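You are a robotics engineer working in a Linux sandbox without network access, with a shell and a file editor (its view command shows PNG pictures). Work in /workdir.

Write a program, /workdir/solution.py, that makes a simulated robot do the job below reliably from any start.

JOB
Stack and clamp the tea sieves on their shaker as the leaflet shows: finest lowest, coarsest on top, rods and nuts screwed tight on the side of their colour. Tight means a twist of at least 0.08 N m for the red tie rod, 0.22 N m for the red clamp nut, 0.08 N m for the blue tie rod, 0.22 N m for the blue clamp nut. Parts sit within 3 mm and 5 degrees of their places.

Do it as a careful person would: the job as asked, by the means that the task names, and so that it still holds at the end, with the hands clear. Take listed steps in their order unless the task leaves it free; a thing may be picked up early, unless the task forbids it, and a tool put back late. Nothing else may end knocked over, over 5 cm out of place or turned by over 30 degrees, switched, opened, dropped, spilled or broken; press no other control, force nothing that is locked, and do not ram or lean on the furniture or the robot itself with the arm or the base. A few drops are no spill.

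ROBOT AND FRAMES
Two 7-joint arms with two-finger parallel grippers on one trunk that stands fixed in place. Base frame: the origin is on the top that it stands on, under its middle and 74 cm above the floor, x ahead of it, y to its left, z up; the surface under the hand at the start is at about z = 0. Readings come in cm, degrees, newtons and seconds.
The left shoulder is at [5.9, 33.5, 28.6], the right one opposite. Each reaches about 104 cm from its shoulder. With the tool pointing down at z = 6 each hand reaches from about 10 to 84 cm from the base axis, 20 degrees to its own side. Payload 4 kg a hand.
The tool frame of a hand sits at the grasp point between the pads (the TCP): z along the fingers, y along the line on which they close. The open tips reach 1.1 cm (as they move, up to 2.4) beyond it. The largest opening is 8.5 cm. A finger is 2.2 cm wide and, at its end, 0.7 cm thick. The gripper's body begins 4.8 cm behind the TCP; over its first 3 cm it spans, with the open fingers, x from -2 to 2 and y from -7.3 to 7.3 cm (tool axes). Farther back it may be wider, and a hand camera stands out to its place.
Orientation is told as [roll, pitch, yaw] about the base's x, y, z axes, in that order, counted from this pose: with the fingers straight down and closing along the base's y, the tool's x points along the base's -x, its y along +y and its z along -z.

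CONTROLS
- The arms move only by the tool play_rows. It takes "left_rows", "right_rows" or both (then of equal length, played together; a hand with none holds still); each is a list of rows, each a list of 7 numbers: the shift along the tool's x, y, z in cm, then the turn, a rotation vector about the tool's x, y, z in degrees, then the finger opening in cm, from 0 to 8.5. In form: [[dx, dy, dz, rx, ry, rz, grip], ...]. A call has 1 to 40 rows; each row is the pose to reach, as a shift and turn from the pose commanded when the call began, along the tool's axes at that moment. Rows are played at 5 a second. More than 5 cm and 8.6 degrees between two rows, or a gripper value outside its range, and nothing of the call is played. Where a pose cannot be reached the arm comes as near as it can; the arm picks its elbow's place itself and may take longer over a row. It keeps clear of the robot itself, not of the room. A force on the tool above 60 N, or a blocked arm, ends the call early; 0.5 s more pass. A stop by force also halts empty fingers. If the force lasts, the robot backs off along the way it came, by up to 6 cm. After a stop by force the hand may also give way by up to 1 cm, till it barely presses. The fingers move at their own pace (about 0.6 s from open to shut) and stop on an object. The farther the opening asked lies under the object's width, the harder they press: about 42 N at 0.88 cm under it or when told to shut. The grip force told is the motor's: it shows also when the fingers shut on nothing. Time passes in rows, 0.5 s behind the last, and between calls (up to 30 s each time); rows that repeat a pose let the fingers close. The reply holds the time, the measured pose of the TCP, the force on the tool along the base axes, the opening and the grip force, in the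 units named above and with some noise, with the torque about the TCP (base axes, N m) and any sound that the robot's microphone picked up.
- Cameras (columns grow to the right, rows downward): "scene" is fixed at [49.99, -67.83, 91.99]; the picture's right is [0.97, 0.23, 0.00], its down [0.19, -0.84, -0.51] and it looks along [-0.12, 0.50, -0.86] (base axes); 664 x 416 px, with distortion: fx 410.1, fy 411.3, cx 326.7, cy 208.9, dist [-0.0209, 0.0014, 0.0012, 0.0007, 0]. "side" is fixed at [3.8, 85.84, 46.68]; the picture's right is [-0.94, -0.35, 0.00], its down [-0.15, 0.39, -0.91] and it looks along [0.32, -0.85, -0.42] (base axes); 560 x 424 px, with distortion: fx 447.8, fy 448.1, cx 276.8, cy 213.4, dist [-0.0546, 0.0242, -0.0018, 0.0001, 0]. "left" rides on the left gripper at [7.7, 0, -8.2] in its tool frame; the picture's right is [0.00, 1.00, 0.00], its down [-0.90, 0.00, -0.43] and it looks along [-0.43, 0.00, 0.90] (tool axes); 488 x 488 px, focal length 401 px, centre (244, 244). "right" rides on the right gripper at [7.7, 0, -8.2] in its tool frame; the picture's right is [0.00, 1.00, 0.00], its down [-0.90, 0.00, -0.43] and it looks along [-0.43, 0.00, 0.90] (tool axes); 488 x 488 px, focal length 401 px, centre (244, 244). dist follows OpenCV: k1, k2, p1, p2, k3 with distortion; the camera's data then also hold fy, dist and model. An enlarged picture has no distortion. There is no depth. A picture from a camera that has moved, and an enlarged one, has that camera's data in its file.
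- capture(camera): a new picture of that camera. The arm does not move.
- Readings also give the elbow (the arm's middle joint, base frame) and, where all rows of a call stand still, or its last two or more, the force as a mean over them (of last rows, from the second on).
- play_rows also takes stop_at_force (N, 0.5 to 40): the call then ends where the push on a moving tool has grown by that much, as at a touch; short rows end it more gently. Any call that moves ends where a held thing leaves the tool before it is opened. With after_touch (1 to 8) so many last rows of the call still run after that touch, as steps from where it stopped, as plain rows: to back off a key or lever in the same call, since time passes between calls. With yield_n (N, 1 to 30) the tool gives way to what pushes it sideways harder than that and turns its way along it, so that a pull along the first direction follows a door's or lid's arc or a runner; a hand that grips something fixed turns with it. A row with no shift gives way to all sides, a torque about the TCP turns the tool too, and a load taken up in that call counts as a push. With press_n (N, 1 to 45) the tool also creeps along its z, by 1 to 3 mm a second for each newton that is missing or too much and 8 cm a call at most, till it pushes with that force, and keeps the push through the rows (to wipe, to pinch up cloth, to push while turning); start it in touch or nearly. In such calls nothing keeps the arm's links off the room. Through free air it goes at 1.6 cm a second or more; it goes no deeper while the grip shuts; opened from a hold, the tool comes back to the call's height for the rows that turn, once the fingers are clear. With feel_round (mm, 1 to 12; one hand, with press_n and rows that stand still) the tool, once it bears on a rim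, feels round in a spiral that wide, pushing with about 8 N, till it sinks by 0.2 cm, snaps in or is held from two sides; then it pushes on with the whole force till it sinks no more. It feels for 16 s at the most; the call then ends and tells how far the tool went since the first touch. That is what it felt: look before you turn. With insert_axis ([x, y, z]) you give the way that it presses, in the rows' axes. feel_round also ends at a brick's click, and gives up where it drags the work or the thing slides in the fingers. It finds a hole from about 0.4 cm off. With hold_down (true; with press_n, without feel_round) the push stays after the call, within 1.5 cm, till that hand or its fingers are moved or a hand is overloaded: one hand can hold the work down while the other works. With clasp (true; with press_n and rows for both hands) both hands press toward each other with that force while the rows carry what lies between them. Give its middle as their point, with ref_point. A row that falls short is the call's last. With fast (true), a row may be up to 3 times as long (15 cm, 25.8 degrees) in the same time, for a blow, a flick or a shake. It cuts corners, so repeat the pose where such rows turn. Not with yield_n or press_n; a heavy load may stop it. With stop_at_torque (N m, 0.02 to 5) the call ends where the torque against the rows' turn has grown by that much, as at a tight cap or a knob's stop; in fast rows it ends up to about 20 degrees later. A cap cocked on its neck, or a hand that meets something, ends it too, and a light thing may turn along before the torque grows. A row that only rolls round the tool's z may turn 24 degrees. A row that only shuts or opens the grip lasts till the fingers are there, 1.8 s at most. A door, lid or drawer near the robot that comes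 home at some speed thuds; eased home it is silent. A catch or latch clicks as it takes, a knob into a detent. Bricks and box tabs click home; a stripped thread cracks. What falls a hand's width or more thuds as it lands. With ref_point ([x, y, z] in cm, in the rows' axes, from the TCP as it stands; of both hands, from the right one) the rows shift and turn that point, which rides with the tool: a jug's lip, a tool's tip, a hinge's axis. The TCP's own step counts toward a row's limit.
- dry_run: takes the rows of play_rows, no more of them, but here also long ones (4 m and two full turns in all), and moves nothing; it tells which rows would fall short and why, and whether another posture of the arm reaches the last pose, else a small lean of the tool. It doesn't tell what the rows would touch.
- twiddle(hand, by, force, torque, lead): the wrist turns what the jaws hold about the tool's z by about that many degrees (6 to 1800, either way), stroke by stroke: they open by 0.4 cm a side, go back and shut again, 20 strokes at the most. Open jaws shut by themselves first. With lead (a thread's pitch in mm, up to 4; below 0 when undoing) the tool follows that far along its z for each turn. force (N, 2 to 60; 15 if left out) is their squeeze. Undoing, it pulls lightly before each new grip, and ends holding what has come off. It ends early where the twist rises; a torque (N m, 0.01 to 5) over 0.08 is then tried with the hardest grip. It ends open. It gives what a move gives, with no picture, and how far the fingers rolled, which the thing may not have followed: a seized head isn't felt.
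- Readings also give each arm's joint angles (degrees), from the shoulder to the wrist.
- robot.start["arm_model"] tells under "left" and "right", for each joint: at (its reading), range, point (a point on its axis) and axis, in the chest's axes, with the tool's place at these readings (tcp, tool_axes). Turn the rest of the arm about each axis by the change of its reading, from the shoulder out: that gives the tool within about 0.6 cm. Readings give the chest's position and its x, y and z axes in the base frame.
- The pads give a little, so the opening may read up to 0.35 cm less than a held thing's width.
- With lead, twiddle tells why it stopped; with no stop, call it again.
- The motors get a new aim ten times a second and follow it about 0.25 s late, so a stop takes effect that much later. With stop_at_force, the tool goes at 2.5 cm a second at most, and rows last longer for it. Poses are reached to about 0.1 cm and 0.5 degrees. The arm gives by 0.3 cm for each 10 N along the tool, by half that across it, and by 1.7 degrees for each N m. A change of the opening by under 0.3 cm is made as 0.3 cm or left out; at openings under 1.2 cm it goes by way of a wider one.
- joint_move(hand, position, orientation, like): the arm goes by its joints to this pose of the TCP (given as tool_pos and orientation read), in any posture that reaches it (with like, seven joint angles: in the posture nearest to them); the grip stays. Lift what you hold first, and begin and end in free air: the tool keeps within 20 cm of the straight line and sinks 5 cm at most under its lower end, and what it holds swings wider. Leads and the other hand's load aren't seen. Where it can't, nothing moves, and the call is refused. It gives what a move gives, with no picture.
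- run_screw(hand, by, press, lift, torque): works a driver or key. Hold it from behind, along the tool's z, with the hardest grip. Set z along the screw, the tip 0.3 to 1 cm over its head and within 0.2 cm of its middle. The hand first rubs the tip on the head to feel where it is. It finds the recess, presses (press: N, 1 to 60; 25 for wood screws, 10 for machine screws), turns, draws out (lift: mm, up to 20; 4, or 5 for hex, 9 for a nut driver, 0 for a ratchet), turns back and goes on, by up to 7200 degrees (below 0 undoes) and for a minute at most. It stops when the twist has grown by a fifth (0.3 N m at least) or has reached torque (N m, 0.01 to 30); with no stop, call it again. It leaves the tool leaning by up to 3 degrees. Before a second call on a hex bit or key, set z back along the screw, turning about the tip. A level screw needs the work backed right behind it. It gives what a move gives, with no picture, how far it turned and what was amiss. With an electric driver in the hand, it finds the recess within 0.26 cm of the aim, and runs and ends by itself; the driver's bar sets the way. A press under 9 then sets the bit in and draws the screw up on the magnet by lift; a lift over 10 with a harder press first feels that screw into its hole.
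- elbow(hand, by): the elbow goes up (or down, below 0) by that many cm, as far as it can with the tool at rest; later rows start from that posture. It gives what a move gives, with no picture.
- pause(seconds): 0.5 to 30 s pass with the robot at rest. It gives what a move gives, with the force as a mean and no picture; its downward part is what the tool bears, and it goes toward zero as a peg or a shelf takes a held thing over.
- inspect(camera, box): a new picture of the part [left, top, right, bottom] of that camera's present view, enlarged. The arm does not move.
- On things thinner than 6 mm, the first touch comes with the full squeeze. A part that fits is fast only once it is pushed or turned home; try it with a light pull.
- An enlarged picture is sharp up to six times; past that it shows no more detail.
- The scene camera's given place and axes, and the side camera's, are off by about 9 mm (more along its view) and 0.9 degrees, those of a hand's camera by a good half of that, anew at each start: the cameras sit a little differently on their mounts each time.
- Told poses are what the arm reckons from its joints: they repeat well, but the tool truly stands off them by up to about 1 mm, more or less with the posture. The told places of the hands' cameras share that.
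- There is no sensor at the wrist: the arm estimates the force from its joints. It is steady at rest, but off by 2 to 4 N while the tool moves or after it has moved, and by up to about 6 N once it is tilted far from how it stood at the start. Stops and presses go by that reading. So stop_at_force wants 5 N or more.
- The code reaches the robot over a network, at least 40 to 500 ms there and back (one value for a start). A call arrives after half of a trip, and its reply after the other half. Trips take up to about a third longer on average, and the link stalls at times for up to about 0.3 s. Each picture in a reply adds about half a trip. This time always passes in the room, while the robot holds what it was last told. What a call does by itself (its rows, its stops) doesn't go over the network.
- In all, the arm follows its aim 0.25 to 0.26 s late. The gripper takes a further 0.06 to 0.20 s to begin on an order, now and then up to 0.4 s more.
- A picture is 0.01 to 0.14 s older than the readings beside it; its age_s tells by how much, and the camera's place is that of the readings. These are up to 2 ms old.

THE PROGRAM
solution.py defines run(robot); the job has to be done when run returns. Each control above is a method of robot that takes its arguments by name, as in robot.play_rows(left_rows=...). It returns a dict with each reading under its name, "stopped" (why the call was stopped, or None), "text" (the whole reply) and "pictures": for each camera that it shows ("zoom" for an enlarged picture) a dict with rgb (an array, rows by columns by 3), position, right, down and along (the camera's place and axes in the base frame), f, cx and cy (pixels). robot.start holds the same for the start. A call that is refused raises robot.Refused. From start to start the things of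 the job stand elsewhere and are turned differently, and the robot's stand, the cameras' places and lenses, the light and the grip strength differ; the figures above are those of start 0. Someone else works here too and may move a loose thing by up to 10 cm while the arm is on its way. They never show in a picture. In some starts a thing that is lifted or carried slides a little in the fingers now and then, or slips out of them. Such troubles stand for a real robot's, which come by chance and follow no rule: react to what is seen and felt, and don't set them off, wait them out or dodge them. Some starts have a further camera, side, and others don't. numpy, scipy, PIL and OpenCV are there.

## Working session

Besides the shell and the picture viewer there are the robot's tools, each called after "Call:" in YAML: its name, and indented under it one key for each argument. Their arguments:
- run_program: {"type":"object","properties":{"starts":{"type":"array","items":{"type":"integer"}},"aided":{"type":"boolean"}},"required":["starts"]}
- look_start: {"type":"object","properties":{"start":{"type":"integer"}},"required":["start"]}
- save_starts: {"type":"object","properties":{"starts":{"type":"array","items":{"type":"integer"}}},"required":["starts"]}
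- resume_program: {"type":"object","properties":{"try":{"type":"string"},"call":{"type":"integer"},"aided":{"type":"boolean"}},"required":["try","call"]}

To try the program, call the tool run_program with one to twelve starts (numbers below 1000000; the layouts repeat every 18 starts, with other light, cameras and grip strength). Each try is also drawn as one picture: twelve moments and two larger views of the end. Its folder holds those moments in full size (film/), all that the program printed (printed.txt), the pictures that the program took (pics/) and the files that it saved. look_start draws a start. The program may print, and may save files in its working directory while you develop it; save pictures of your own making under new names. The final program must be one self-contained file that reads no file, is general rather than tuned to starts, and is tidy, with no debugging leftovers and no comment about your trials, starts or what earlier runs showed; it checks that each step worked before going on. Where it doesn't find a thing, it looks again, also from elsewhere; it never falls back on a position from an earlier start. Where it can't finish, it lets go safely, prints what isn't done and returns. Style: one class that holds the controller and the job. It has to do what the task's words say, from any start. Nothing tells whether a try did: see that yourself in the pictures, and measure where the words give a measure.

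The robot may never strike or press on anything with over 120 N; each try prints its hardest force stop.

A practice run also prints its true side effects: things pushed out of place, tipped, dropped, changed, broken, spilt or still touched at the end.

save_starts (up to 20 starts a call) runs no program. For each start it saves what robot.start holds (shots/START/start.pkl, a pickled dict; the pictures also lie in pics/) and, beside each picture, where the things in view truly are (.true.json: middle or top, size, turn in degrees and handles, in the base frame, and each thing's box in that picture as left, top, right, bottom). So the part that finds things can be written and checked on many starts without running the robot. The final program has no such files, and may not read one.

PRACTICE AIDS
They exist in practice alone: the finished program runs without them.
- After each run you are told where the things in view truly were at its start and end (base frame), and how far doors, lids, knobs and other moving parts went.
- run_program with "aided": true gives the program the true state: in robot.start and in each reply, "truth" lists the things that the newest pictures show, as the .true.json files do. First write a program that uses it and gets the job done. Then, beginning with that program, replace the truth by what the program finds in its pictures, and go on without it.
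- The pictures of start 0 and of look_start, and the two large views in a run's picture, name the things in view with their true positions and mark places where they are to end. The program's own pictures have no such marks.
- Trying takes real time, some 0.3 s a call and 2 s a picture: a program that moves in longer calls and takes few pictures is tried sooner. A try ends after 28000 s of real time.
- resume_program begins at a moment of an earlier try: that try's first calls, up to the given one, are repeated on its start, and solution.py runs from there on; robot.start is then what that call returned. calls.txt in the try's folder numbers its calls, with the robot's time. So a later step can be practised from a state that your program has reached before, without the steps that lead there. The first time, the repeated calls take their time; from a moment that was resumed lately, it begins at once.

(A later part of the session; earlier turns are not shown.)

Call:
run_program:
  starts: [1,2,3,5,6,7,9,10,11,12,14,15]

```text
start 1: the program ran to its end; ended at 518 s after 118 calls; force stops 0; side effects: none; picture: runs/014_start1/film.png
truly, at the start (base frame, cm): steel receiver pan middle [49.0, 28.8, 1.3], turned -122.0 degrees; purple test sieve middle [30.5, 32.9, 1.3], turned -14.0 degrees; blue test sieve middle [14.9, 13.8, 1.3], turned -16.0 degrees; green test sieve middle [41.7, 62.9, 1.3], turned 127.0 degrees; yellow test sieve middle [22.2, 46.6, 1.3], turned 18.0 degrees; orange test sieve middle [49.0, 7.5, 1.3], turned 139.0 degrees; red test sieve middle [9.0, 62.0, 1.3], turned -150.0 degrees; sieve lid middle [47.0, 49.8, 1.4], turned -142.0 degrees; clamp bar middle [47.5, -14.2, 0.6], turned 66.0 degrees; rubber buffer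 middle [35.5, -29.0, 0.6], turned 74.0 degrees; brass washer middle [25.2, -5.6, 2.0], turned -88.0 degrees; rubber buffer middle [15.2, -8.0, 0.6], turned 4.0 degrees; brass washer middle [25.3, -11.6, 2.0], turned -88.0 degrees; red tie rod middle [32.5, -17.4, 10.1], turned -88.0 degrees; blue tie rod middle [32.7, -23.4, 10.1], turned -88.0 degrees; red clamp nut middle [35.3, -1.6, 1.4], turned -23.0 degrees
truly, at the end (base frame, cm): steel receiver pan middle [49.0, 28.8, 1.3], turned -122.0 degrees; purple test sieve middle [30.5, 32.9, 1.3], turned -14.0 degrees; blue test sieve middle [14.9, 13.8, 1.3], turned -16.0 degrees; green test sieve middle [41.7, 62.9, 1.3], turned 127.0 degrees; yellow test sieve middle [22.2, 46.6, 1.3], turned 18.0 degrees; orange test sieve middle [49.0, 7.5, 1.3], turned 139.0 degrees; red test sieve middle [9.0, 62.0, 1.3], turned -150.0 degrees; sieve lid middle [47.0, 49.8, 1.4], turned -142.0 degrees; clamp bar middle [47.5, -14.2, 0.6], turned 66.0 degrees; rubber buffer middle [35.5, -29.0, 0.6], turned 74.0 degrees; brass washer middle [25.2, -5.6, 2.0], turned -88.0 degrees; brass washer middle [25.3, -11.6, 2.0], turned -88.0 degrees; red tie rod middle [34.5, 22.0, 14.2], turned -74.0 degrees; blue tie rod middle [32.7, -23.4, 10.1], turned -88.0 degrees; red clamp nut middle [35.3, -1.6, 1.4], turned -22.0 degrees; blue clamp nut middle [15.6, -31.3, 0.8], turned -177.0 degrees

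start 2: the program ran to its end; ended at 1158 s after 460 calls; force stops 0; side effects: sv bar is still touched; picture: runs/014_start2/film.png
truly, at the start (base frame, cm): steel receiver pan middle [38.8, 23.0, 1.3], turned -106.0 degrees; purple test sieve middle [44.0, 46.9, 1.3], turned -100.0 degrees; blue test sieve middle [21.2, 33.8, 1.3], turned -177.0 degrees; green test sieve middle [20.4, 21.7, 1.3], turned 178.0 degrees; yellow test sieve middle [17.6, 6.0, 1.3], turned -74.0 degrees; orange test sieve middle [50.0, 13.7, 1.3], turned 15.0 degrees; red test sieve middle [35.6, 34.4, 1.3], turned -12.0 degrees; sieve lid middle [53.8, 33.5, 1.4], turned -140.0 degrees; clamp bar middle [50.7, -13.0, 0.6], turned -75.0 degrees; rubber buffer middle [8.5, -25.0, 0.6], turned -37.0 degrees; brass washer middle [28.9, -14.7, 2.0], turned -93.0 degrees; rubber buffer middle [43.2, -15.3, 0.6], turned -33.0 degrees; brass washer middle [28.5, -20.7, 2.0], turned -93.0 degrees; red tie rod middle [35.2, -27.1, 10.1], turned -93.0 degrees; blue tie rod middle [34.8, -33.1, 10.1], turned -93.0 degrees; red clamp nut middle [50.3, 4.3, 0.8], turned -127.0 degrees
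truly, at the end (base frame, cm): steel receiver pan middle [34.5, 5.0, 6.3], turned -27.0 degrees; purple test sieve middle [34.5, 5.0, 8.2], turned -84.0 degrees; blue test sieve middle [34.4, 5.0, 10.1], turned -144.0 degrees; green test sieve middle [34.4, 5.0, 12.0], turned 138.0 degrees; yellow test sieve middle [34.4, 5.0, 13.9], turned -113.0 degrees; orange test sieve middle [34.4, 5.0, 15.8], turned -168.0 degrees; red test sieve middle [34.4, 5.0, 17.7], turned 22.0 degrees; sieve lid middle [34.5, 4.9, 19.6], turned -172.0 degrees; clamp bar middle [18.6, -60.2, 40.1], turned 115.0 degrees; rubber buffer middle [8.5, -25.0, 0.6], turned -37.0 degrees; brass washer middle [28.9, -14.7, 2.0], turned -93.0 degrees; rubber buffer middle [43.2, -15.3, 0.6], turned -33.0 degrees; brass washer middle [28.5, -20.7, 2.0], turned -93.0 degrees; red tie rod middle [34.5, 12.0, 14.2], turned -79.0 degrees; blue tie rod middle [34.5, -2.0, 14.2], turned -48.0 degrees; red clamp nut middle [50.3, 4.3, 0.8], turned -127.0 degrees

start 3: the program ran to its end; ended at 2256 s after 783 calls; force stops 0; side effects: none; picture: runs/014_start3/film.png
truly, at the start (base frame, cm): steel receiver pan middle [55.7, 12.7, 1.3], turned -21.0 degrees; purple test sieve middle [35.0, 26.6, 1.3], turned -21.0 degrees; blue test sieve middle [15.1, 3.9, 1.3], turned 165.0 degrees; green test sieve middle [42.4, 42.3, 1.3], turned -121.0 degrees; yellow test sieve middle [21.8, 26.8, 1.3], turned 64.0 degrees; orange test sieve middle [33.1, 12.6, 1.3], turned 77.0 degrees; red test sieve middle [24.5, 39.1, 1.3], turned -107.0 degrees; sieve lid middle [53.7, 29.2, 1.4], turned 62.0 degrees; clamp bar middle [48.8, -7.1, 0.6], turned -103.0 degrees; rubber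 buffer middle [22.6, -5.2, 0.6], turned 117.0 degrees; brass washer middle [28.9, -21.2, 2.0], turned -85.0 degrees; rubber buffer middle [13.0, -7.9, 0.6], turned -150.0 degrees; brass washer middle [29.5, -27.2, 2.0], turned -85.0 degrees; red tie rod middle [37.0, -32.5, 10.1], turned -85.0 degrees; blue tie rod middle [37.6, -38.5, 10.1], turned -85.0 degrees; red clamp nut middle [19.6, -37.5, 0.8], turned 46.0 degrees
truly, at the end (base frame, cm): steel receiver pan middle [34.5, -5.0, 6.2], turned -117.0 degrees; purple test sieve middle [34.5, -5.0, 8.1], turned -44.0 degrees; blue test sieve middle [34.5, -5.0, 10.0], turned 135.0 degrees; green test sieve middle [34.5, -5.0, 11.9], turned -172.0 degrees; yellow test sieve middle [34.5, -5.0, 13.8], turned 22.0 degrees; orange test sieve middle [34.5, -5.0, 15.7], turned 46.0 degrees; red test sieve middle [34.5, -4.9, 17.6], turned -154.0 degrees; sieve lid middle [34.5, -5.0, 19.6], turned 34.0 degrees; clamp bar middle [34.5, -4.9, 19.8], turned -90.0 degrees; rubber buffer middle [34.5, 2.1, 21.0], turned -99.0 degrees; brass washer middle [34.4, -12.0, 21.8], turned -56.0 degrees; rubber buffer middle [34.5, -12.0, 21.0], turned -131.0 degrees; brass washer middle [34.5, 2.1, 21.8], turned -49.0 degrees; red tie rod middle [34.5, 2.0, 14.2], turned 5.0 degrees; blue tie rod middle [34.5, -12.0, 14.2], turned -47.0 degrees; red clamp nut middle [34.5, 2.0, 22.8], turned 32.0 degrees

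start 5: the program ran to its end; ended at 2086 s after 777 calls; force stops 0; side effects: none; picture: runs/014_start5/film.png
truly, at the start (base frame, cm): steel receiver pan middle [42.5, 26.0, 1.3], turned -13.0 degrees; purple test sieve middle [30.8, 28.8, 1.3], turned -45.0 degrees; blue test sieve middle [32.2, 17.9, 1.3], turned -178.0 degrees; green test sieve middle [30.7, 40.7, 1.3], turned -49.0 degrees; yellow test sieve middle [18.4, 18.0, 1.3], turned -22.0 degrees; orange test sieve middle [47.6, -2.0, 1.3], turned 119.0 degrees; red test sieve middle [17.9, 44.4, 1.3], turned 132.0 degrees; sieve lid middle [49.1, 39.4, 1.4], turned 133.0 degrees; clamp bar middle [38.3, -22.6, 0.6], turned -69.0 degrees; rubber buffer middle [45.2, -37.0, 0.6], turned 106.0 degrees; brass washer middle [19.6, -21.8, 2.0], turned -87.0 degrees; rubber buffer middle [54.0, -30.0, 0.6], turned 58.0 degrees; brass washer middle [20.0, -27.8, 2.0], turned -87.0 degrees; red tie rod middle [27.3, -33.4, 10.1], turned -87.0 degrees; blue tie rod middle [27.7, -39.4, 10.1], turned -87.0 degrees; red clamp nut middle [12.2, 1.4, 0.8], turned 107.0 degrees
truly, at the end (base frame, cm): steel receiver pan middle [29.4, 0.0, 6.2], turned -47.0 degrees; purple test sieve middle [29.5, 0.0, 8.1], turned -61.0 degrees; blue test sieve middle [29.5, 0.0, 10.0], turned -166.0 degrees; green test sieve middle [29.5, 0.0, 11.9], turned -81.0 degrees; yellow test sieve middle [29.5, -0.1, 13.8], turned -61.0 degrees; orange test sieve middle [29.5, -0.1, 15.7], turned -131.0 degrees; red test sieve middle [29.5, -0.1, 17.6], turned 18.0 degrees; sieve lid middle [29.5, -0.1, 19.6], turned 90.0 degrees; clamp bar middle [29.4, 0.0, 19.8], turned 90.0 degrees; rubber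 buffer middle [29.5, 7.1, 21.0], turned 174.0 degrees; brass washer middle [29.4, -7.1, 21.8], turned -45.0 degrees; rubber buffer middle [29.5, -7.0, 21.0], turned 116.0 degrees; brass washer middle [29.4, 7.1, 21.8], turned -60.0 degrees; red tie rod middle [29.5, 7.0, 14.2], turned 19.0 degrees; blue tie rod middle [29.5, -7.0, 14.2], turned -24.0 degrees; red clamp nut middle [29.5, 7.0, 22.8], turned -21.0 degrees

start 6: the program ran to its end; ended at 506 s after 114 calls; force stops 0; side effects: none; picture: runs/014_start6/film.png
truly, at the start (base frame, cm): steel receiver pan middle [16.0, -22.4, 1.3], turned -159.0 degrees; purple test sieve middle [29.5, -4.7, 1.3], turned 86.0 degrees; blue test sieve middle [49.0, -6.3, 1.3], turned -176.0 degrees; green test sieve middle [53.5, 19.5, 1.3], turned 117.0 degrees; yellow test sieve middle [33.3, 9.4, 1.3], turned 96.0 degrees; orange test sieve middle [17.0, -10.6, 1.3], turned -27.0 degrees; red test sieve middle [14.7, 18.8, 1.3], turned 53.0 degrees; sieve lid middle [57.5, 6.7, 1.4], turned 163.0 degrees; clamp bar middle [51.4, -33.2, 0.6], turned 101.0 degrees; rubber buffer middle [40.5, -44.0, 0.6], turned 58.0 degrees; brass washer middle [23.9, -43.9, 2.0], turned -87.0 degrees; rubber buffer middle [8.7, -42.9, 0.6], turned 53.0 degrees; brass washer middle [24.2, -49.9, 2.0], turned -87.0 degrees; red tie rod middle [31.6, -55.5, 10.1], turned -87.0 degrees; blue tie rod middle [31.9, -61.4, 10.1], turned -87.0 degrees; red clamp nut middle [40.7, -49.0, 0.8], turned -79.0 degrees
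truly, at the end (base frame, cm): steel receiver pan middle [16.0, -22.4, 1.3], turned -159.0 degrees; purple test sieve middle [29.5, -4.7, 1.3], turned 86.0 degrees; blue test sieve middle [49.0, -6.3, 1.3], turned -176.0 degrees; green test sieve middle [53.5, 19.5, 1.3], turned 117.0 degrees; yellow test sieve middle [33.3, 9.4, 1.3], turned 96.0 degrees; orange test sieve middle [17.0, -10.6, 1.3], turned -27.0 degrees; red test sieve middle [14.7, 18.8, 1.3], turned 53.0 degrees; sieve lid middle [57.5, 6.7, 1.4], turned 163.0 degrees; clamp bar middle [51.4, -33.2, 0.6], turned 101.0 degrees; rubber buffer middle [40.5, -44.0, 0.6], turned 58.0 degrees; brass washer middle [23.9, -43.9, 2.0], turned -87.0 degrees; rubber buffer middle [8.7, -42.9, 0.6], turned 53.0 degrees; brass washer middle [24.2, -49.9, 2.0], turned -87.0 degrees; red tie rod middle [34.5, -18.0, 14.2], turned -12.0 degrees; blue tie rod middle [31.9, -61.4, 10.1], turned -87.0 degrees; red clamp nut middle [40.7, -49.0, 0.8], turned -79.0 degrees

start 7: the program ran to its end; ended at 20 s after 5 calls; force stops 0; side effects: none; picture: runs/014_start7/film.png
truly, at the start (base frame, cm): steel receiver pan middle [50.1, 23.6, 1.3], turned 68.0 degrees; purple test sieve middle [17.1, 32.4, 1.3], turned -5.0 degrees; blue test sieve middle [18.7, 17.3, 1.3], turned 82.0 degrees; green test sieve middle [47.8, 74.5, 1.3], turned -137.0 degrees; yellow test sieve middle [22.9, 53.5, 1.3], turned -74.0 degrees; orange test sieve middle [38.1, 46.9, 1.3], turned 179.0 degrees; red test sieve middle [10.2, 66.4, 1.3], turned -73.0 degrees; sieve lid middle [56.4, 53.6, 1.4], turned -51.0 degrees; clamp bar middle [54.1, -3.4, 0.6], turned -4.0 degrees; rubber buffer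 middle [12.0, 8.2, 0.6], turned 160.0 degrees; brass washer middle [26.7, 6.2, 2.0], turned -88.0 degrees; rubber buffer middle [41.7, 8.2, 0.6], turned -178.0 degrees; brass washer middle [27.0, 0.2, 2.0], turned -88.0 degrees; red tie rod middle [34.2, -5.5, 10.1], turned -88.0 degrees; blue tie rod middle [34.5, -11.5, 10.1], turned -88.0 degrees; red clamp nut middle [49.5, -15.8, 0.8], turned -133.0 degrees
truly, at the end (base frame, cm): steel receiver pan middle [50.1, 23.6, 1.3], turned 68.0 degrees; purple test sieve middle [17.1, 32.4, 1.3], turned -5.0 degrees; blue test sieve middle [18.7, 17.3, 1.3], turned 82.0 degrees; green test sieve middle [47.8, 74.5, 1.3], turned -137.0 degrees; yellow test sieve middle [22.9, 53.5, 1.3], turned -74.0 degrees; orange test sieve middle [38.1, 46.9, 1.3], turned 179.0 degrees; red test sieve middle [10.2, 66.4, 1.3], turned -73.0 degrees; sieve lid middle [56.4, 53.6, 1.4], turned -51.0 degrees; clamp bar middle [54.1, -3.4, 0.6], turned -4.0 degrees; rubber buffer middle [12.0, 8.2, 0.6], turned 160.0 degrees; brass washer middle [26.7, 6.2, 2.0], turned -88.0 degrees; rubber buffer middle [41.7, 8.2, 0.6], turned -178.0 degrees; brass washer middle [27.0, 0.2, 2.0], turned -88.0 degrees; red tie rod middle [34.2, -5.5, 10.1], turned -88.0 degrees; blue tie rod middle [34.5, -11.5, 10.1], turned -88.0 degrees; red clamp nut middle [49.5, -15.8, 0.8], turned -133.0 degrees

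start 9: the program ran to its end; ended at 1105 s after 437 calls; force stops 0; side effects: none; picture: runs/014_start9/film.png
truly, at the start (base frame, cm): steel receiver pan middle [47.9, 5.5, 1.3], turned -91.0 degrees; purple test sieve middle [33.5, 8.2, 1.3], turned -38.0 degrees; blue test sieve middle [15.0, -8.2, 1.3], turned -155.0 degrees; green test sieve middle [31.2, 27.7, 1.3], turned -108.0 degrees; yellow test sieve middle [20.9, 10.9, 1.3], turned -43.0 degrees; orange test sieve middle [46.0, -34.4, 1.3], turned 57.0 degrees; red test sieve middle [8.7, 17.4, 1.3], turned -2.0 degrees; sieve lid middle [54.9, 19.6, 1.4], turned -128.0 degrees; clamp bar middle [42.3, -54.8, 0.6], turned 116.0 degrees; rubber buffer middle [54.0, -41.3, 0.6], turned 94.0 degrees; brass washer middle [23.4, -34.4, 2.0], turned -101.0 degrees; rubber buffer middle [22.6, -23.5, 0.6], turned 36.0 degrees; brass washer middle [22.2, -40.3, 2.0], turned -101.0 degrees; red tie rod middle [28.0, -47.5, 10.1], turned -101.0 degrees; blue tie rod middle [26.9, -53.4, 10.1], turned -101.0 degrees; red clamp nut middle [15.4, -17.9, 0.8], turned -49.0 degrees
truly, at the end (base frame, cm): steel receiver pan middle [34.5, -15.0, 6.3], turned -43.0 degrees; purple test sieve middle [34.4, -15.0, 8.2], turned -26.0 degrees; blue test sieve middle [34.4, -15.0, 10.0], turned -108.0 degrees; green test sieve middle [34.5, -15.0, 11.9], turned -133.0 degrees; yellow test sieve middle [34.5, -15.0, 13.8], turned -83.0 degrees; orange test sieve middle [34.5, -15.1, 15.7], turned -144.0 degrees; red test sieve middle [34.5, -15.1, 17.6], turned -24.0 degrees; sieve lid middle [34.5, -15.0, 19.6], turned -143.0 degrees; clamp bar middle [34.5, -15.0, 19.9], turned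 -90.0 degrees; rubber buffer middle [54.0, -41.3, 0.6], turned 94.0 degrees; brass washer middle [23.3, -34.4, 2.0], turned -101.0 degrees; rubber buffer middle [22.6, -23.5, 0.6], turned 36.0 degrees; brass washer middle [22.2, -40.3, 2.0], turned -101.0 degrees; red tie rod middle [34.5, -8.0, 14.2], turned 7.0 degrees; blue tie rod middle [34.5, -22.0, 14.2], turned -40.0 degrees; red clamp nut middle [15.4, -17.9, 0.8], turned -49.0 degrees

start 10: the program ran to its end; ended at 185 s after 78 calls; force stops 0; side effects: none; picture: runs/014_start10/film.png
truly, at the start (base frame, cm): steel receiver pan middle [39.5, 32.0, 1.3], turned -79.0 degrees; purple test sieve middle [36.7, 46.0, 1.3], turned -81.0 degrees; blue test sieve middle [18.5, 31.0, 1.3], turned 5.0 degrees; green test sieve middle [40.6, 59.3, 1.3], turned -55.0 degrees; yellow test sieve middle [23.8, 44.4, 1.3], turned -50.0 degrees; orange test sieve middle [14.3, 19.4, 1.3], turned -27.0 degrees; red test sieve middle [13.2, 56.6, 1.3], turned 165.0 degrees; sieve lid middle [56.7, 48.3, 1.4], turned 8.0 degrees; clamp bar middle [20.4, -28.5, 0.6], turned -177.0 degrees; rubber buffer middle [26.3, -2.4, 1.6], turned 34.0 degrees; brass washer middle [17.2, -2.0, 2.0], turned -85.0 degrees; rubber buffer middle [46.8, -0.6, 0.6], turned -156.0 degrees; brass washer middle [17.7, -8.0, 2.0], turned -85.0 degrees; red tie rod middle [25.3, -13.3, 10.1], turned -85.0 degrees; blue tie rod middle [25.8, -19.3, 10.1], turned -85.0 degrees; red clamp nut middle [13.6, 9.9, 0.8], turned -66.0 degrees
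truly, at the end (base frame, cm): steel receiver pan middle [39.5, 32.0, 1.3], turned -79.0 degrees; purple test sieve middle [36.7, 46.0, 1.3], turned -81.0 degrees; blue test sieve middle [18.5, 31.0, 1.3], turned 5.0 degrees; green test sieve middle [40.6, 59.3, 1.3], turned -55.0 degrees; yellow test sieve middle [23.8, 44.4, 1.3], turned -50.0 degrees; orange test sieve middle [14.3, 19.4, 1.3], turned -27.0 degrees; red test sieve middle [13.2, 56.6, 1.3], turned 165.0 degrees; sieve lid middle [56.7, 48.3, 1.4], turned 8.0 degrees; clamp bar middle [20.4, -28.5, 0.6], turned -177.0 degrees; rubber buffer middle [26.3, -2.4, 1.6], turned 34.0 degrees; brass washer middle [17.2, -2.0, 2.0], turned -85.0 degrees; rubber buffer middle [46.8, -0.6, 0.6], turned -156.0 degrees; brass washer middle [17.7, -8.0, 2.0], turned -85.0 degrees; red tie rod middle [25.3, -13.3, 10.1], turned -85.0 degrees; blue tie rod middle [25.8, -19.3, 10.1], turned -85.0 degrees; red clamp nut middle [13.6, 9.9, 0.8], turned -66.0 degrees

start 11: the program ran to its end; ended at 2024 s after 781 calls; force stops 0; side effects: none; picture: runs/014_start11/film.png
truly, at the start (base frame, cm): steel receiver pan middle [49.1, 3.9, 1.3], turned -89.0 degrees; purple test sieve middle [33.0, 13.9, 1.3], turned -51.0 degrees; blue test sieve middle [50.7, -9.1, 1.3], turned -107.0 degrees; green test sieve middle [43.8, 33.3, 1.3], turned -70.0 degrees; yellow test sieve middle [14.2, 3.5, 1.3], turned -71.0 degrees; orange test sieve middle [35.8, 3.0, 1.3], turned -45.0 degrees; red test sieve middle [7.9, 19.7, 1.3], turned -1.0 degrees; sieve lid middle [50.7, 18.5, 1.4], turned 52.0 degrees; clamp bar middle [44.6, -44.4, 0.6], turned -90.0 degrees; rubber buffer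 middle [11.2, -19.5, 0.6], turned -48.0 degrees; brass washer middle [30.1, -38.2, 2.0], turned -100.0 degrees; rubber buffer middle [17.8, -34.4, 0.6], turned -54.0 degrees; brass washer middle [29.0, -44.1, 2.0], turned -100.0 degrees; red tie rod middle [34.8, -51.2, 10.1], turned -100.0 degrees; blue tie rod middle [33.8, -57.1, 10.1], turned -100.0 degrees; red clamp nut middle [51.3, -48.1, 0.8], turned 87.0 degrees
truly, at the end (base frame, cm): steel receiver pan middle [34.5, -15.0, 6.2], turned 12.0 degrees; purple test sieve middle [34.5, -15.0, 8.1], turned -47.0 degrees; blue test sieve middle [34.5, -15.0, 10.0], turned 142.0 degrees; green test sieve middle [34.5, -15.0, 11.9], turned -134.0 degrees; yellow test sieve middle [34.4, -15.0, 13.8], turned -93.0 degrees; orange test sieve middle [34.5, -15.0, 15.7], turned -33.0 degrees; red test sieve middle [34.5, -15.0, 17.6], turned -5.0 degrees; sieve lid middle [34.5, -15.0, 19.6], turned 37.0 degrees; clamp bar middle [34.4, -15.0, 19.8], turned 90.0 degrees; rubber buffer middle [34.4, -7.9, 21.0], turned -56.0 degrees; brass washer middle [34.4, -7.9, 21.8], turned -45.0 degrees; rubber buffer middle [34.4, -22.0, 21.0], turned -16.0 degrees; brass washer middle [34.4, -22.0, 21.8], turned -44.0 degrees; red tie rod middle [34.5, -8.0, 14.2], turned 8.0 degrees; blue tie rod middle [34.5, -22.0, 14.2], turned -40.0 degrees; red clamp nut middle [34.5, -8.0, 22.8], turned 4.0 degrees

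start 12: the program ran to its end; ended at 503 s after 112 calls; force stops 0; side effects: none; picture: runs/014_start12/film.png
truly, at the start (base frame, cm): steel receiver pan middle [18.9, -11.8, 1.3], turned 29.0 degrees; purple test sieve middle [39.8, 18.4, 1.3], turned 0.0 degrees; blue test sieve middle [16.8, 2.0, 1.3], turned 96.0 degrees; green test sieve middle [44.6, 32.3, 1.3], turned 72.0 degrees; yellow test sieve middle [13.3, 16.5, 1.3], turned 60.0 degrees; orange test sieve middle [27.7, 14.5, 1.3], turned 28.0 degrees; red test sieve middle [23.2, 34.1, 1.3], turned 123.0 degrees; sieve lid middle [59.7, 15.4, 1.4], turned -42.0 degrees; clamp bar middle [46.7, -36.1, 0.6], turned 92.0 degrees; rubber buffer middle [47.3, -13.2, 0.6], turned 58.0 degrees; brass washer middle [25.9, -36.0, 2.0], turned -85.0 degrees; rubber buffer middle [49.1, -22.7, 0.6], turned 119.0 degrees; brass washer middle [26.4, -42.0, 2.0], turned -85.0 degrees; red tie rod middle [33.9, -47.4, 10.1], turned -85.0 degrees; blue tie rod middle [34.4, -53.4, 10.1], turned -85.0 degrees; red clamp nut middle [12.5, -22.9, 0.8], turned -106.0 degrees
truly, at the end (base frame, cm): steel receiver pan middle [18.9, -11.8, 1.3], turned 29.0 degrees; purple test sieve middle [39.8, 18.4, 1.3], turned 0.0 degrees; blue test sieve middle [16.8, 2.0, 1.3], turned 96.0 degrees; green test sieve middle [44.6, 32.3, 1.3], turned 72.0 degrees; yellow test sieve middle [13.3, 16.5, 1.3], turned 60.0 degrees; orange test sieve middle [27.7, 14.5, 1.3], turned 28.0 degrees; red test sieve middle [23.2, 34.1, 1.3], turned 123.0 degrees; sieve lid middle [59.7, 15.4, 1.4], turned -42.0 degrees; clamp bar middle [46.7, -36.1, 0.6], turned 92.0 degrees; rubber buffer middle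 [47.3, -13.2, 0.6], turned 58.0 degrees; brass washer middle [25.9, -36.0, 2.0], turned -85.0 degrees; rubber buffer middle [49.1, -22.7, 0.6], turned 119.0 degrees; brass washer middle [26.4, -42.0, 2.0], turned -85.0 degrees; red tie rod middle [34.5, -8.0, 14.2], turned 5.0 degrees; blue tie rod middle [34.4, -53.4, 10.1], turned -85.0 degrees; red clamp nut middle [12.5, -22.9, 0.8], turned -106.0 degrees

start 14: the program ran to its end; ended at 730 s after 195 calls; force stops 0; side effects: none; picture: runs/014_start14/film.png
truly, at the start (base frame, cm): steel receiver pan middle [50.8, -4.6, 1.3], turned 114.0 degrees; purple test sieve middle [24.5, 30.8, 1.3], turned 100.0 degrees; blue test sieve middle [17.3, -11.7, 1.3], turned -121.0 degrees; green test sieve middle [39.9, 31.2, 1.3], turned 7.0 degrees; yellow test sieve middle [15.1, 7.6, 1.3], turned 10.0 degrees; orange test sieve middle [33.3, 6.1, 1.3], turned -34.0 degrees; red test sieve middle [27.5, 18.5, 1.3], turned -97.0 degrees; sieve lid middle [51.5, 14.2, 1.4], turned -51.0 degrees; clamp bar middle [48.1, -22.5, 0.6], turned 78.0 degrees; rubber buffer middle [14.1, -59.6, 0.6], turned -124.0 degrees; brass washer middle [26.5, -33.5, 2.0], turned -90.0 degrees; rubber buffer middle [41.7, -37.1, 0.6], turned -130.0 degrees; brass washer middle [26.5, -39.5, 2.0], turned -90.0 degrees; red tie rod middle [33.5, -45.5, 10.1], turned -90.0 degrees; blue tie rod middle [33.5, -51.5, 10.1], turned -90.0 degrees; red clamp nut middle [52.7, -35.5, 0.8], turned -98.0 degrees
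truly, at the end (base frame, cm): steel receiver pan middle [34.5, -15.0, 6.3], turned -1.0 degrees; purple test sieve middle [24.5, 30.8, 1.3], turned 100.0 degrees; blue test sieve middle [17.3, -11.7, 1.3], turned -121.0 degrees; green test sieve middle [39.9, 31.2, 1.3], turned 7.0 degrees; yellow test sieve middle [15.1, 7.6, 1.3], turned 10.0 degrees; orange test sieve middle [33.3, 6.1, 1.3], turned -34.0 degrees; red test sieve middle [27.5, 18.5, 1.3], turned -97.0 degrees; sieve lid middle [51.5, 14.2, 1.4], turned -51.0 degrees; clamp bar middle [48.1, -22.5, 0.6], turned 78.0 degrees; rubber buffer middle [14.1, -59.6, 0.6], turned -124.0 degrees; brass washer middle [26.5, -33.5, 2.0], turned -90.0 degrees; rubber buffer middle [41.7, -37.1, 0.6], turned -130.0 degrees; brass washer middle [26.5, -39.5, 2.0], turned -90.0 degrees; red tie rod middle [34.5, -8.0, 14.2], turned 1.0 degrees; blue tie rod middle [34.5, -22.0, 14.2], turned -39.0 degrees; red clamp nut middle [52.7, -35.5, 0.8], turned -98.0 degrees

start 15: the program ran to its end; ended at 871 s after 293 calls; force stops 0; side effects: none; picture: runs/014_start15/film.png
truly, at the start (base frame, cm): steel receiver pan middle [46.8, 8.6, 1.3], turned -87.0 degrees; purple test sieve middle [31.8, 14.4, 1.3], turned -62.0 degrees; blue test sieve middle [12.9, -4.7, 1.3], turned 95.0 degrees; green test sieve middle [35.7, 27.1, 1.3], turned 147.0 degrees; yellow test sieve middle [11.3, 15.9, 1.3], turned -131.0 degrees; orange test sieve middle [32.8, 3.0, 1.3], turned -48.0 degrees; red test sieve middle [20.5, 29.3, 1.3], turned -170.0 degrees; sieve lid middle [57.3, 22.6, 1.4], turned 97.0 degrees; clamp bar middle [45.0, -42.0, 0.6], turned -87.0 degrees; rubber buffer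 middle [39.7, -48.0, 0.6], turned 24.0 degrees; brass washer middle [22.4, -36.8, 2.0], turned -83.0 degrees; rubber buffer middle [52.9, -50.2, 0.6], turned 174.0 degrees; brass washer middle [23.1, -42.8, 2.0], turned -83.0 degrees; red tie rod middle [30.8, -47.9, 10.1], turned -83.0 degrees; blue tie rod middle [31.5, -53.8, 10.1], turned -83.0 degrees; red clamp nut middle [38.6, -36.8, 0.8], turned -17.0 degrees
truly, at the end (base frame, cm): steel receiver pan middle [34.4, -15.0, 6.3], turned -92.0 degrees; purple test sieve middle [34.4, -15.1, 8.2], turned -59.0 degrees; blue test sieve middle [34.4, -15.1, 10.1], turned 135.0 degrees; green test sieve middle [34.4, -15.0, 12.0], turned 123.0 degrees; yellow test sieve middle [11.3, 15.9, 1.3], turned -131.0 degrees; orange test sieve middle [32.8, 3.0, 1.3], turned -48.0 degrees; red test sieve middle [20.5, 29.3, 1.3], turned -170.0 degrees; sieve lid middle [57.3, 22.6, 1.4], turned 97.0 degrees; clamp bar middle [45.0, -42.0, 0.6], turned -87.0 degrees; rubber buffer middle [39.7, -48.0, 0.6], turned 24.0 degrees; brass washer middle [22.4, -36.8, 2.0], turned -83.0 degrees; rubber buffer middle [52.9, -50.2, 0.6], turned 174.0 degrees; brass washer middle [23.1, -42.8, 2.0], turned -83.0 degrees; red tie rod middle [34.5, -8.0, 14.2], turned 8.0 degrees; blue tie rod middle [34.5, -22.0, 14.2], turned -29.0 degrees; red clamp nut middle [38.6, -36.8, 0.8], turned -17.0 degrees
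```

```bash
cd /workdir; for k in 1 6 12 7 10; do echo "#### $k"; grep -v '^  File\|^    [a-z^~]\|Traceback\|^Not done\|^ *[~^]*$' runs/014_start$k/log.txt | tail -17 | cut -c1-230; done
```

```text
#### 1
   194 held view#23 True [ 0.03 -0.08 14.33] [-0.2  0.4] sh0.87 gap 1.57 bias [-0.    0.07 -0.1 ]
   197 held view#24 True [ 0.03 -0.08 14.33] [-0.2  0.4] sh0.85 gap 1.57 bias [ 0.03  0.04 -0.09]
   205 line_up [0.04 0.05 0.85] -> [ 0.05  0.03 -0.  ] tilt 0.5 moves 4
   208 * 98 play_rows right [34.52 21.95 20.09] F [1.9, 0.0, -0.1] gap 1.57 q7 -17.7 stopped in row 10 (right hand): ASKED; the co {'stopped in row 10 (right hand)': "the force on the tool changed by as much as was asked; the comm
   208 lower (5.8, 6) -0.05 off [0.06 0.02] gap 1.57
   211 put_on -> True
   212 measure view#25 rod <[34.54 21.98  5.8 ] lean[0. 0.]> (5.80) 0.60 -> <[34.5  21.97  5.78] lean[-0.1  0.1] sh0.79>
   212 seated right red tie rod -> True
   299 * 107 twiddle left [34.43 22.03 19.78] F [0.4, -3.0, -1.4] gap 2.52 q7 164.1  {'fingers rolled': 960.0, 'strokes': 6}
   364 * 109 twiddle left [34.48 21.95 19.37] F [1.4, -2.7, 1.4] gap 2.52 q7 171.2  {'fingers rolled': 890.0, 'strokes': 6}
   416 * 111 twiddle left [34.56 21.94 19.39] F [0.1, 0.0, 2.5] gap 2.52 q7 122.4 it turns too hard, or the strokes slip, at about 0.17 N m {'fingers rolled': 460.0, 'strokes': 5}
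   497 * 113 twiddle left [34.48 21.94 19.55] F [0.6, -1.8, 0.7] gap 2.52 q7 -45.3 it turns too hard, or the strokes slip, at about 0.17 N m {'fingers rolled': 600.0, 'strokes': 8}
   508 * 115 twiddle left [34.55 22.13 19.28] F [-0.1, 0.0, 0.5] gap 2.52 q7 51.5  {'fingers rolled': 90.0, 'strokes': 2}
   511 screw red tie rod 3000 -> left
LookupError: the red tie rod does not get tight
Stopped: the red tie rod does not get tight
   518 end; calls 118 pictures 26
#### 6
   211 held view#24 True [-0.01  0.08 14.48] [-0.7 -0.2] sh0.87 gap 1.59 bias [-0.11 -0.02 -0.16]
   216 line_up [-0.01 -0.06  0.83] -> [-0.01 -0.04  0.02] tilt 0.5 moves 2
   219 * 94 play_rows right [ 34.44 -18.04  20.07] F [1.9, -0.9, -2.2] gap 1.59 q7 -26.2 stopped in row 10 (right hand): ASKED; the co {'stopped in row 10 (right hand)': "the force on the tool changed by as much as was asked; the 
   219 lower (5.8, 6) -0.21 off [-0.08 -0.03] gap 1.59
   220 held view#25 True [-0.03  0.11 14.5 ] [-0.7 -0.3] sh0.88 gap 1.59 bias [-0.08  0.01 -0.15]
   225 put_on -> True
   226 measure view#26 rod <[ 34.43 -18.03   5.8 ] lean[0. 0.]> (5.80) 0.60 -> <[ 34.44 -18.05   5.78] lean[-0.1  0.2] sh0.84>
   226 seated right red tie rod -> True
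   294 * 103 twiddle right [ 34.42 -18.    19.79] F [0.9, -2.4, -0.6] gap 2.51 q7 -165.9  {'fingers rolled': 870.0, 'strokes': 6}
   361 * 105 twiddle right [ 34.41 -18.02  19.43] F [-0.2, -1.4, 0.7] gap 2.51 q7 -160.8  {'fingers rolled': 880.0, 'strokes': 6}
   413 * 107 twiddle right [ 34.44 -17.97  19.4 ] F [-0.5, -0.4, -0.4] gap 2.51 q7 -165.3 the twist at the wrist rose to the torque asked for {'fingers rolled': 480.0, 'strokes': 5}
   450 * 109 twiddle right [ 34.56 -18.02  19.26] F [-1.4, -1.5, -1.4] gap 2.51 q7 -79.0 the twist at the wrist rose to the torque asked for {'fingers rolled': 225.0, 'strokes': 4}
   496 * 111 twiddle right [ 34.4  -17.78  19.  ] F [-0.2, 0.6, 1.2] gap 2.51 q7 -160.3  {'fingers rolled': 545.0, 'strokes': 4}
   500 screw red tie rod 3000 -> right
LookupError: the red tie rod does not get tight
Stopped: the red tie rod does not get tight
   506 end; calls 114 pictures 27
#### 12
   202 held view#23 True [ 0.06 -0.02 14.45] [-0.5  0.1] sh0.82 gap 1.6 bias [-0.08  0.02 -0.14]
   206 held view#24 True [ 0.07 -0.02 14.5 ] [-0.7  0.1] sh0.87 gap 1.6 bias [-0.1   0.   -0.12]
   209 line_up [-0.02 -0.03  0.84] -> [ 0.01 -0.01 -0.03] tilt 0.8 moves 1
   211 lower (5.8, 6) -0.23 off [-0.03 -0.04] gap 1.6
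   213 held view#25 True [-0.03 -0.03 14.54] [-0.4  0.2] sh0.82 gap 1.6 bias [-0.08  0.01 -0.09]
   217 put_on -> True
   218 measure view#26 rod <[34.42 -7.96  5.8 ] lean[0. 0.]> (5.80) 0.60 -> <[34.38 -7.99  5.77] lean[-0.1  0.1] sh0.79>
   218 seated right red tie rod -> True
   285 * 101 twiddle right [34.4  -7.96 19.8 ] F [-0.1, -2.3, -0.4] gap 2.52 q7 -147.5  {'fingers rolled': 870.0, 'strokes': 6}
   351 * 103 twiddle right [34.38 -7.99 19.55] F [0.3, -1.0, -1.4] gap 2.52 q7 -157.0  {'fingers rolled': 880.0, 'strokes': 6}
   406 * 105 twiddle right [34.47 -7.94 19.32] F [2.0, -1.0, -0.9] gap 2.52 q7 -35.7 the twist at the wrist rose to the torque asked for {'fingers rolled': 425.0, 'strokes': 6}
   477 * 107 twiddle right [34.65 -7.94 19.63] F [-0.9, -1.3, 0.8] gap 2.52 q7 -175.2  {'fingers rolled': 770.0, 'strokes': 5}
   492 * 109 twiddle right [34.43 -8.06 19.2 ] F [0.1, -1.1, -0.5] gap 2.52 q7 -124.1  {'fingers rolled': 90.0, 'strokes': 2}
   495 screw red tie rod 3000 -> right
LookupError: the red tie rod does not get tight
Stopped: the red tie rod does not get tight
   502 end; calls 112 pictures 27
#### 7
    12 * 3 play_rows right [ 23.13 -56.9   42.03] F [-1.1, -0.2, 0.2] gap 8.52 q7 -11.9 stopped in row 38 (right hand): the arm was blocked (hand on something outside); the commanded pose is now the measured one {'stops so far': 1
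                                       45.5, 0, 0, -20, 0))
RuntimeError: the right hand did not get to its place (stopped in row 38 (right hand): the arm was blocked (hand on something outside); the commanded pose is now the measured one)
Stopped: the right hand did not get to its place (stopped in row 38 (right hand): the arm was blocked (hand on something outside); the commanded pose is now the measured one)
    17 * 4 play_rows left [18.64 60.19 42.01] F [-0.6, 0.9, -0.1] gap 8.52 q7 -12.6  {'stops so far': 1}
    19 * 5 play_rows right [ 23.04 -56.81  42.03] F [-0.1, 0.7, 1.2] gap 8.52 q7 -11.8 stopped in row 5 (right hand): the arm was blocked (hand on something outside); the commanded pose is now the measured one {'stops so far': 2, 
RuntimeError: the right hand did not get to its place (stopped in row 5 (right hand): the arm was blocked (hand on something outside); the commanded pose is now the measured one)
    19 end; calls 5 pictures 0
#### 10
Setback: the left hand did not get to its place (None)
   171 recover red tie rod -> None
   171 plan_grasp red tie rod -> <hand=left heading=297.00 pitch=0 cost=0.23 gap=3.43>
Setback: the left hand did not get to its place (None)
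   172 recover red tie rod -> None
   172 plan_grasp red tie rod -> <hand=left heading=297.00 pitch=0 cost=0.23 gap=3.43>
Setback: the left hand did not get to its place (None)
   174 recover red tie rod -> None
   174 plan_grasp red tie rod -> <hand=left heading=297.00 pitch=0 cost=0.23 gap=3.43>
Setback: the left hand did not get to its place (None)
   175 recover red tie rod -> None
   175 plan_grasp red tie rod -> <hand=left heading=297.00 pitch=0 cost=0.23 gap=3.43>
Setback: the left hand did not get to its place (None)
   176 recover red tie rod -> None
LookupError: the red tie rod does not go on
Stopped: the red tie rod does not go on
   185 end; calls 78 pictures 20
```

```bash
cd /workdir && for k in 2 9 14 15; do echo "#### $k"; grep -v '^  File\|^    [a-z^~]\|Traceback\|^Not done\|^ *[~^]*$' runs/014_start$k/log.txt | tail -13 | cut -c1-230; done; grep -c "Setback" runs/014*/log.txt; grep '!!' runs/014*/log.txt | cut -c1-250
```

```text
#### 2
  1130 plan_grasp clamp bar -> <hand=right heading=104.44 pitch=0 cost=2.96 gap=0.43>
  1135 measure view#87 bar <[ 50.59 -12.98  -0.07] lean[0.1 0. ]> (0) 0.50 -> <[ 50.59 -13.    -0.11] lean[0.2 0. ] sh0.97>
  1142 grasp clamp bar <hand=right heading=104.44 pitch=0 cost=2.96 gap=0.43> -> True
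  1146 put_on RAISED the right hand did not get to its place (None)
Setback: the right hand did not get to its place (None)
  1147 held view#88 True [-0.14  0.03  2.63] [ 1.5 -0. ] sh0.67 gap 3.6 bias [ 0.04 -0.07 -0.12]
  1148 set_aside RAISED the right hand did not get to its place (None)
  1148 recover clamp bar RAISED the right hand did not get to its place (None)
RuntimeError: the right hand did not get to its place (None)
During handling of the above exception, another exception occurred:
RuntimeError: the right hand did not get to its place (None)
Stopped: the right hand did not get to its place (None)
  1158 end; calls 460 pictures 89
#### 9
  1093 recover buffer of the red rod -> None
  1093 plan_grasp buffer of the red rod -> <hand=left heading=189.00 pitch=0 cost=1.95 gap=0.36>
Setback: the left hand did not get to its place (None)
  1094 recover buffer of the red rod -> None
  1094 plan_grasp buffer of the red rod -> <hand=left heading=189.00 pitch=0 cost=1.95 gap=0.36>
Setback: the left hand did not get to its place (None)
  1096 recover buffer of the red rod -> None
  1096 plan_grasp buffer of the red rod -> <hand=left heading=189.00 pitch=0 cost=1.95 gap=0.36>
Setback: the left hand did not get to its place (None)
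  1097 recover buffer of the red rod -> None
LookupError: the buffer of the red rod does not go on
Stopped: the buffer of the red rod does not go on
  1105 end; calls 437 pictures 86
#### 14
   718 recover purple sieve -> None
   718 plan_grasp purple sieve -> <hand=right heading=72.00 pitch=0 cost=2.24 gap=1.29>
Setback: the right hand did not get to its place (None)
   719 recover purple sieve -> None
   719 plan_grasp purple sieve -> <hand=right heading=72.00 pitch=0 cost=2.24 gap=1.29>
Setback: the right hand did not get to its place (None)
   720 recover purple sieve -> None
   720 plan_grasp purple sieve -> <hand=right heading=72.00 pitch=0 cost=2.24 gap=1.29>
Setback: the right hand did not get to its place (None)
   722 recover purple sieve -> None
LookupError: the purple sieve does not go on
Stopped: the purple sieve does not go on
   730 end; calls 195 pictures 38
#### 15
   860 recover yellow sieve -> None
   860 plan_grasp yellow sieve -> <hand=right heading=81.00 pitch=0 cost=0.53 gap=1.33>
Setback: the right hand did not get to its place (None)
   862 recover yellow sieve -> None
   862 plan_grasp yellow sieve -> <hand=right heading=81.00 pitch=0 cost=0.53 gap=1.33>
Setback: the right hand did not get to its place (None)
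   863 recover yellow sieve -> None
   863 plan_grasp yellow sieve -> <hand=right heading=81.00 pitch=0 cost=0.53 gap=1.33>
Setback: the right hand did not get to its place (None)
   864 recover yellow sieve -> None
LookupError: the yellow sieve does not go on
Stopped: the yellow sieve does not go on
   871 end; calls 293 pictures 56
runs/014_start1/log.txt:0
runs/014_start10/log.txt:10
runs/014_start11/log.txt:3
runs/014_start12/log.txt:0
runs/014_start14/log.txt:10
runs/014_start15/log.txt:10
runs/014_start2/log.txt:1
runs/014_start3/log.txt:0
runs/014_start5/log.txt:1
runs/014_start6/log.txt:0
runs/014_start7/log.txt:0
runs/014_start9/log.txt:10
runs/014_start5/log.txt:   807 !! 268 play_rows the green sieve has left the fingers stopped in row 18 (left hand): the held thing left the tool; the commanded pose is now the measured one [([32.08, 18.14, 12.59], 6.85)] None
```

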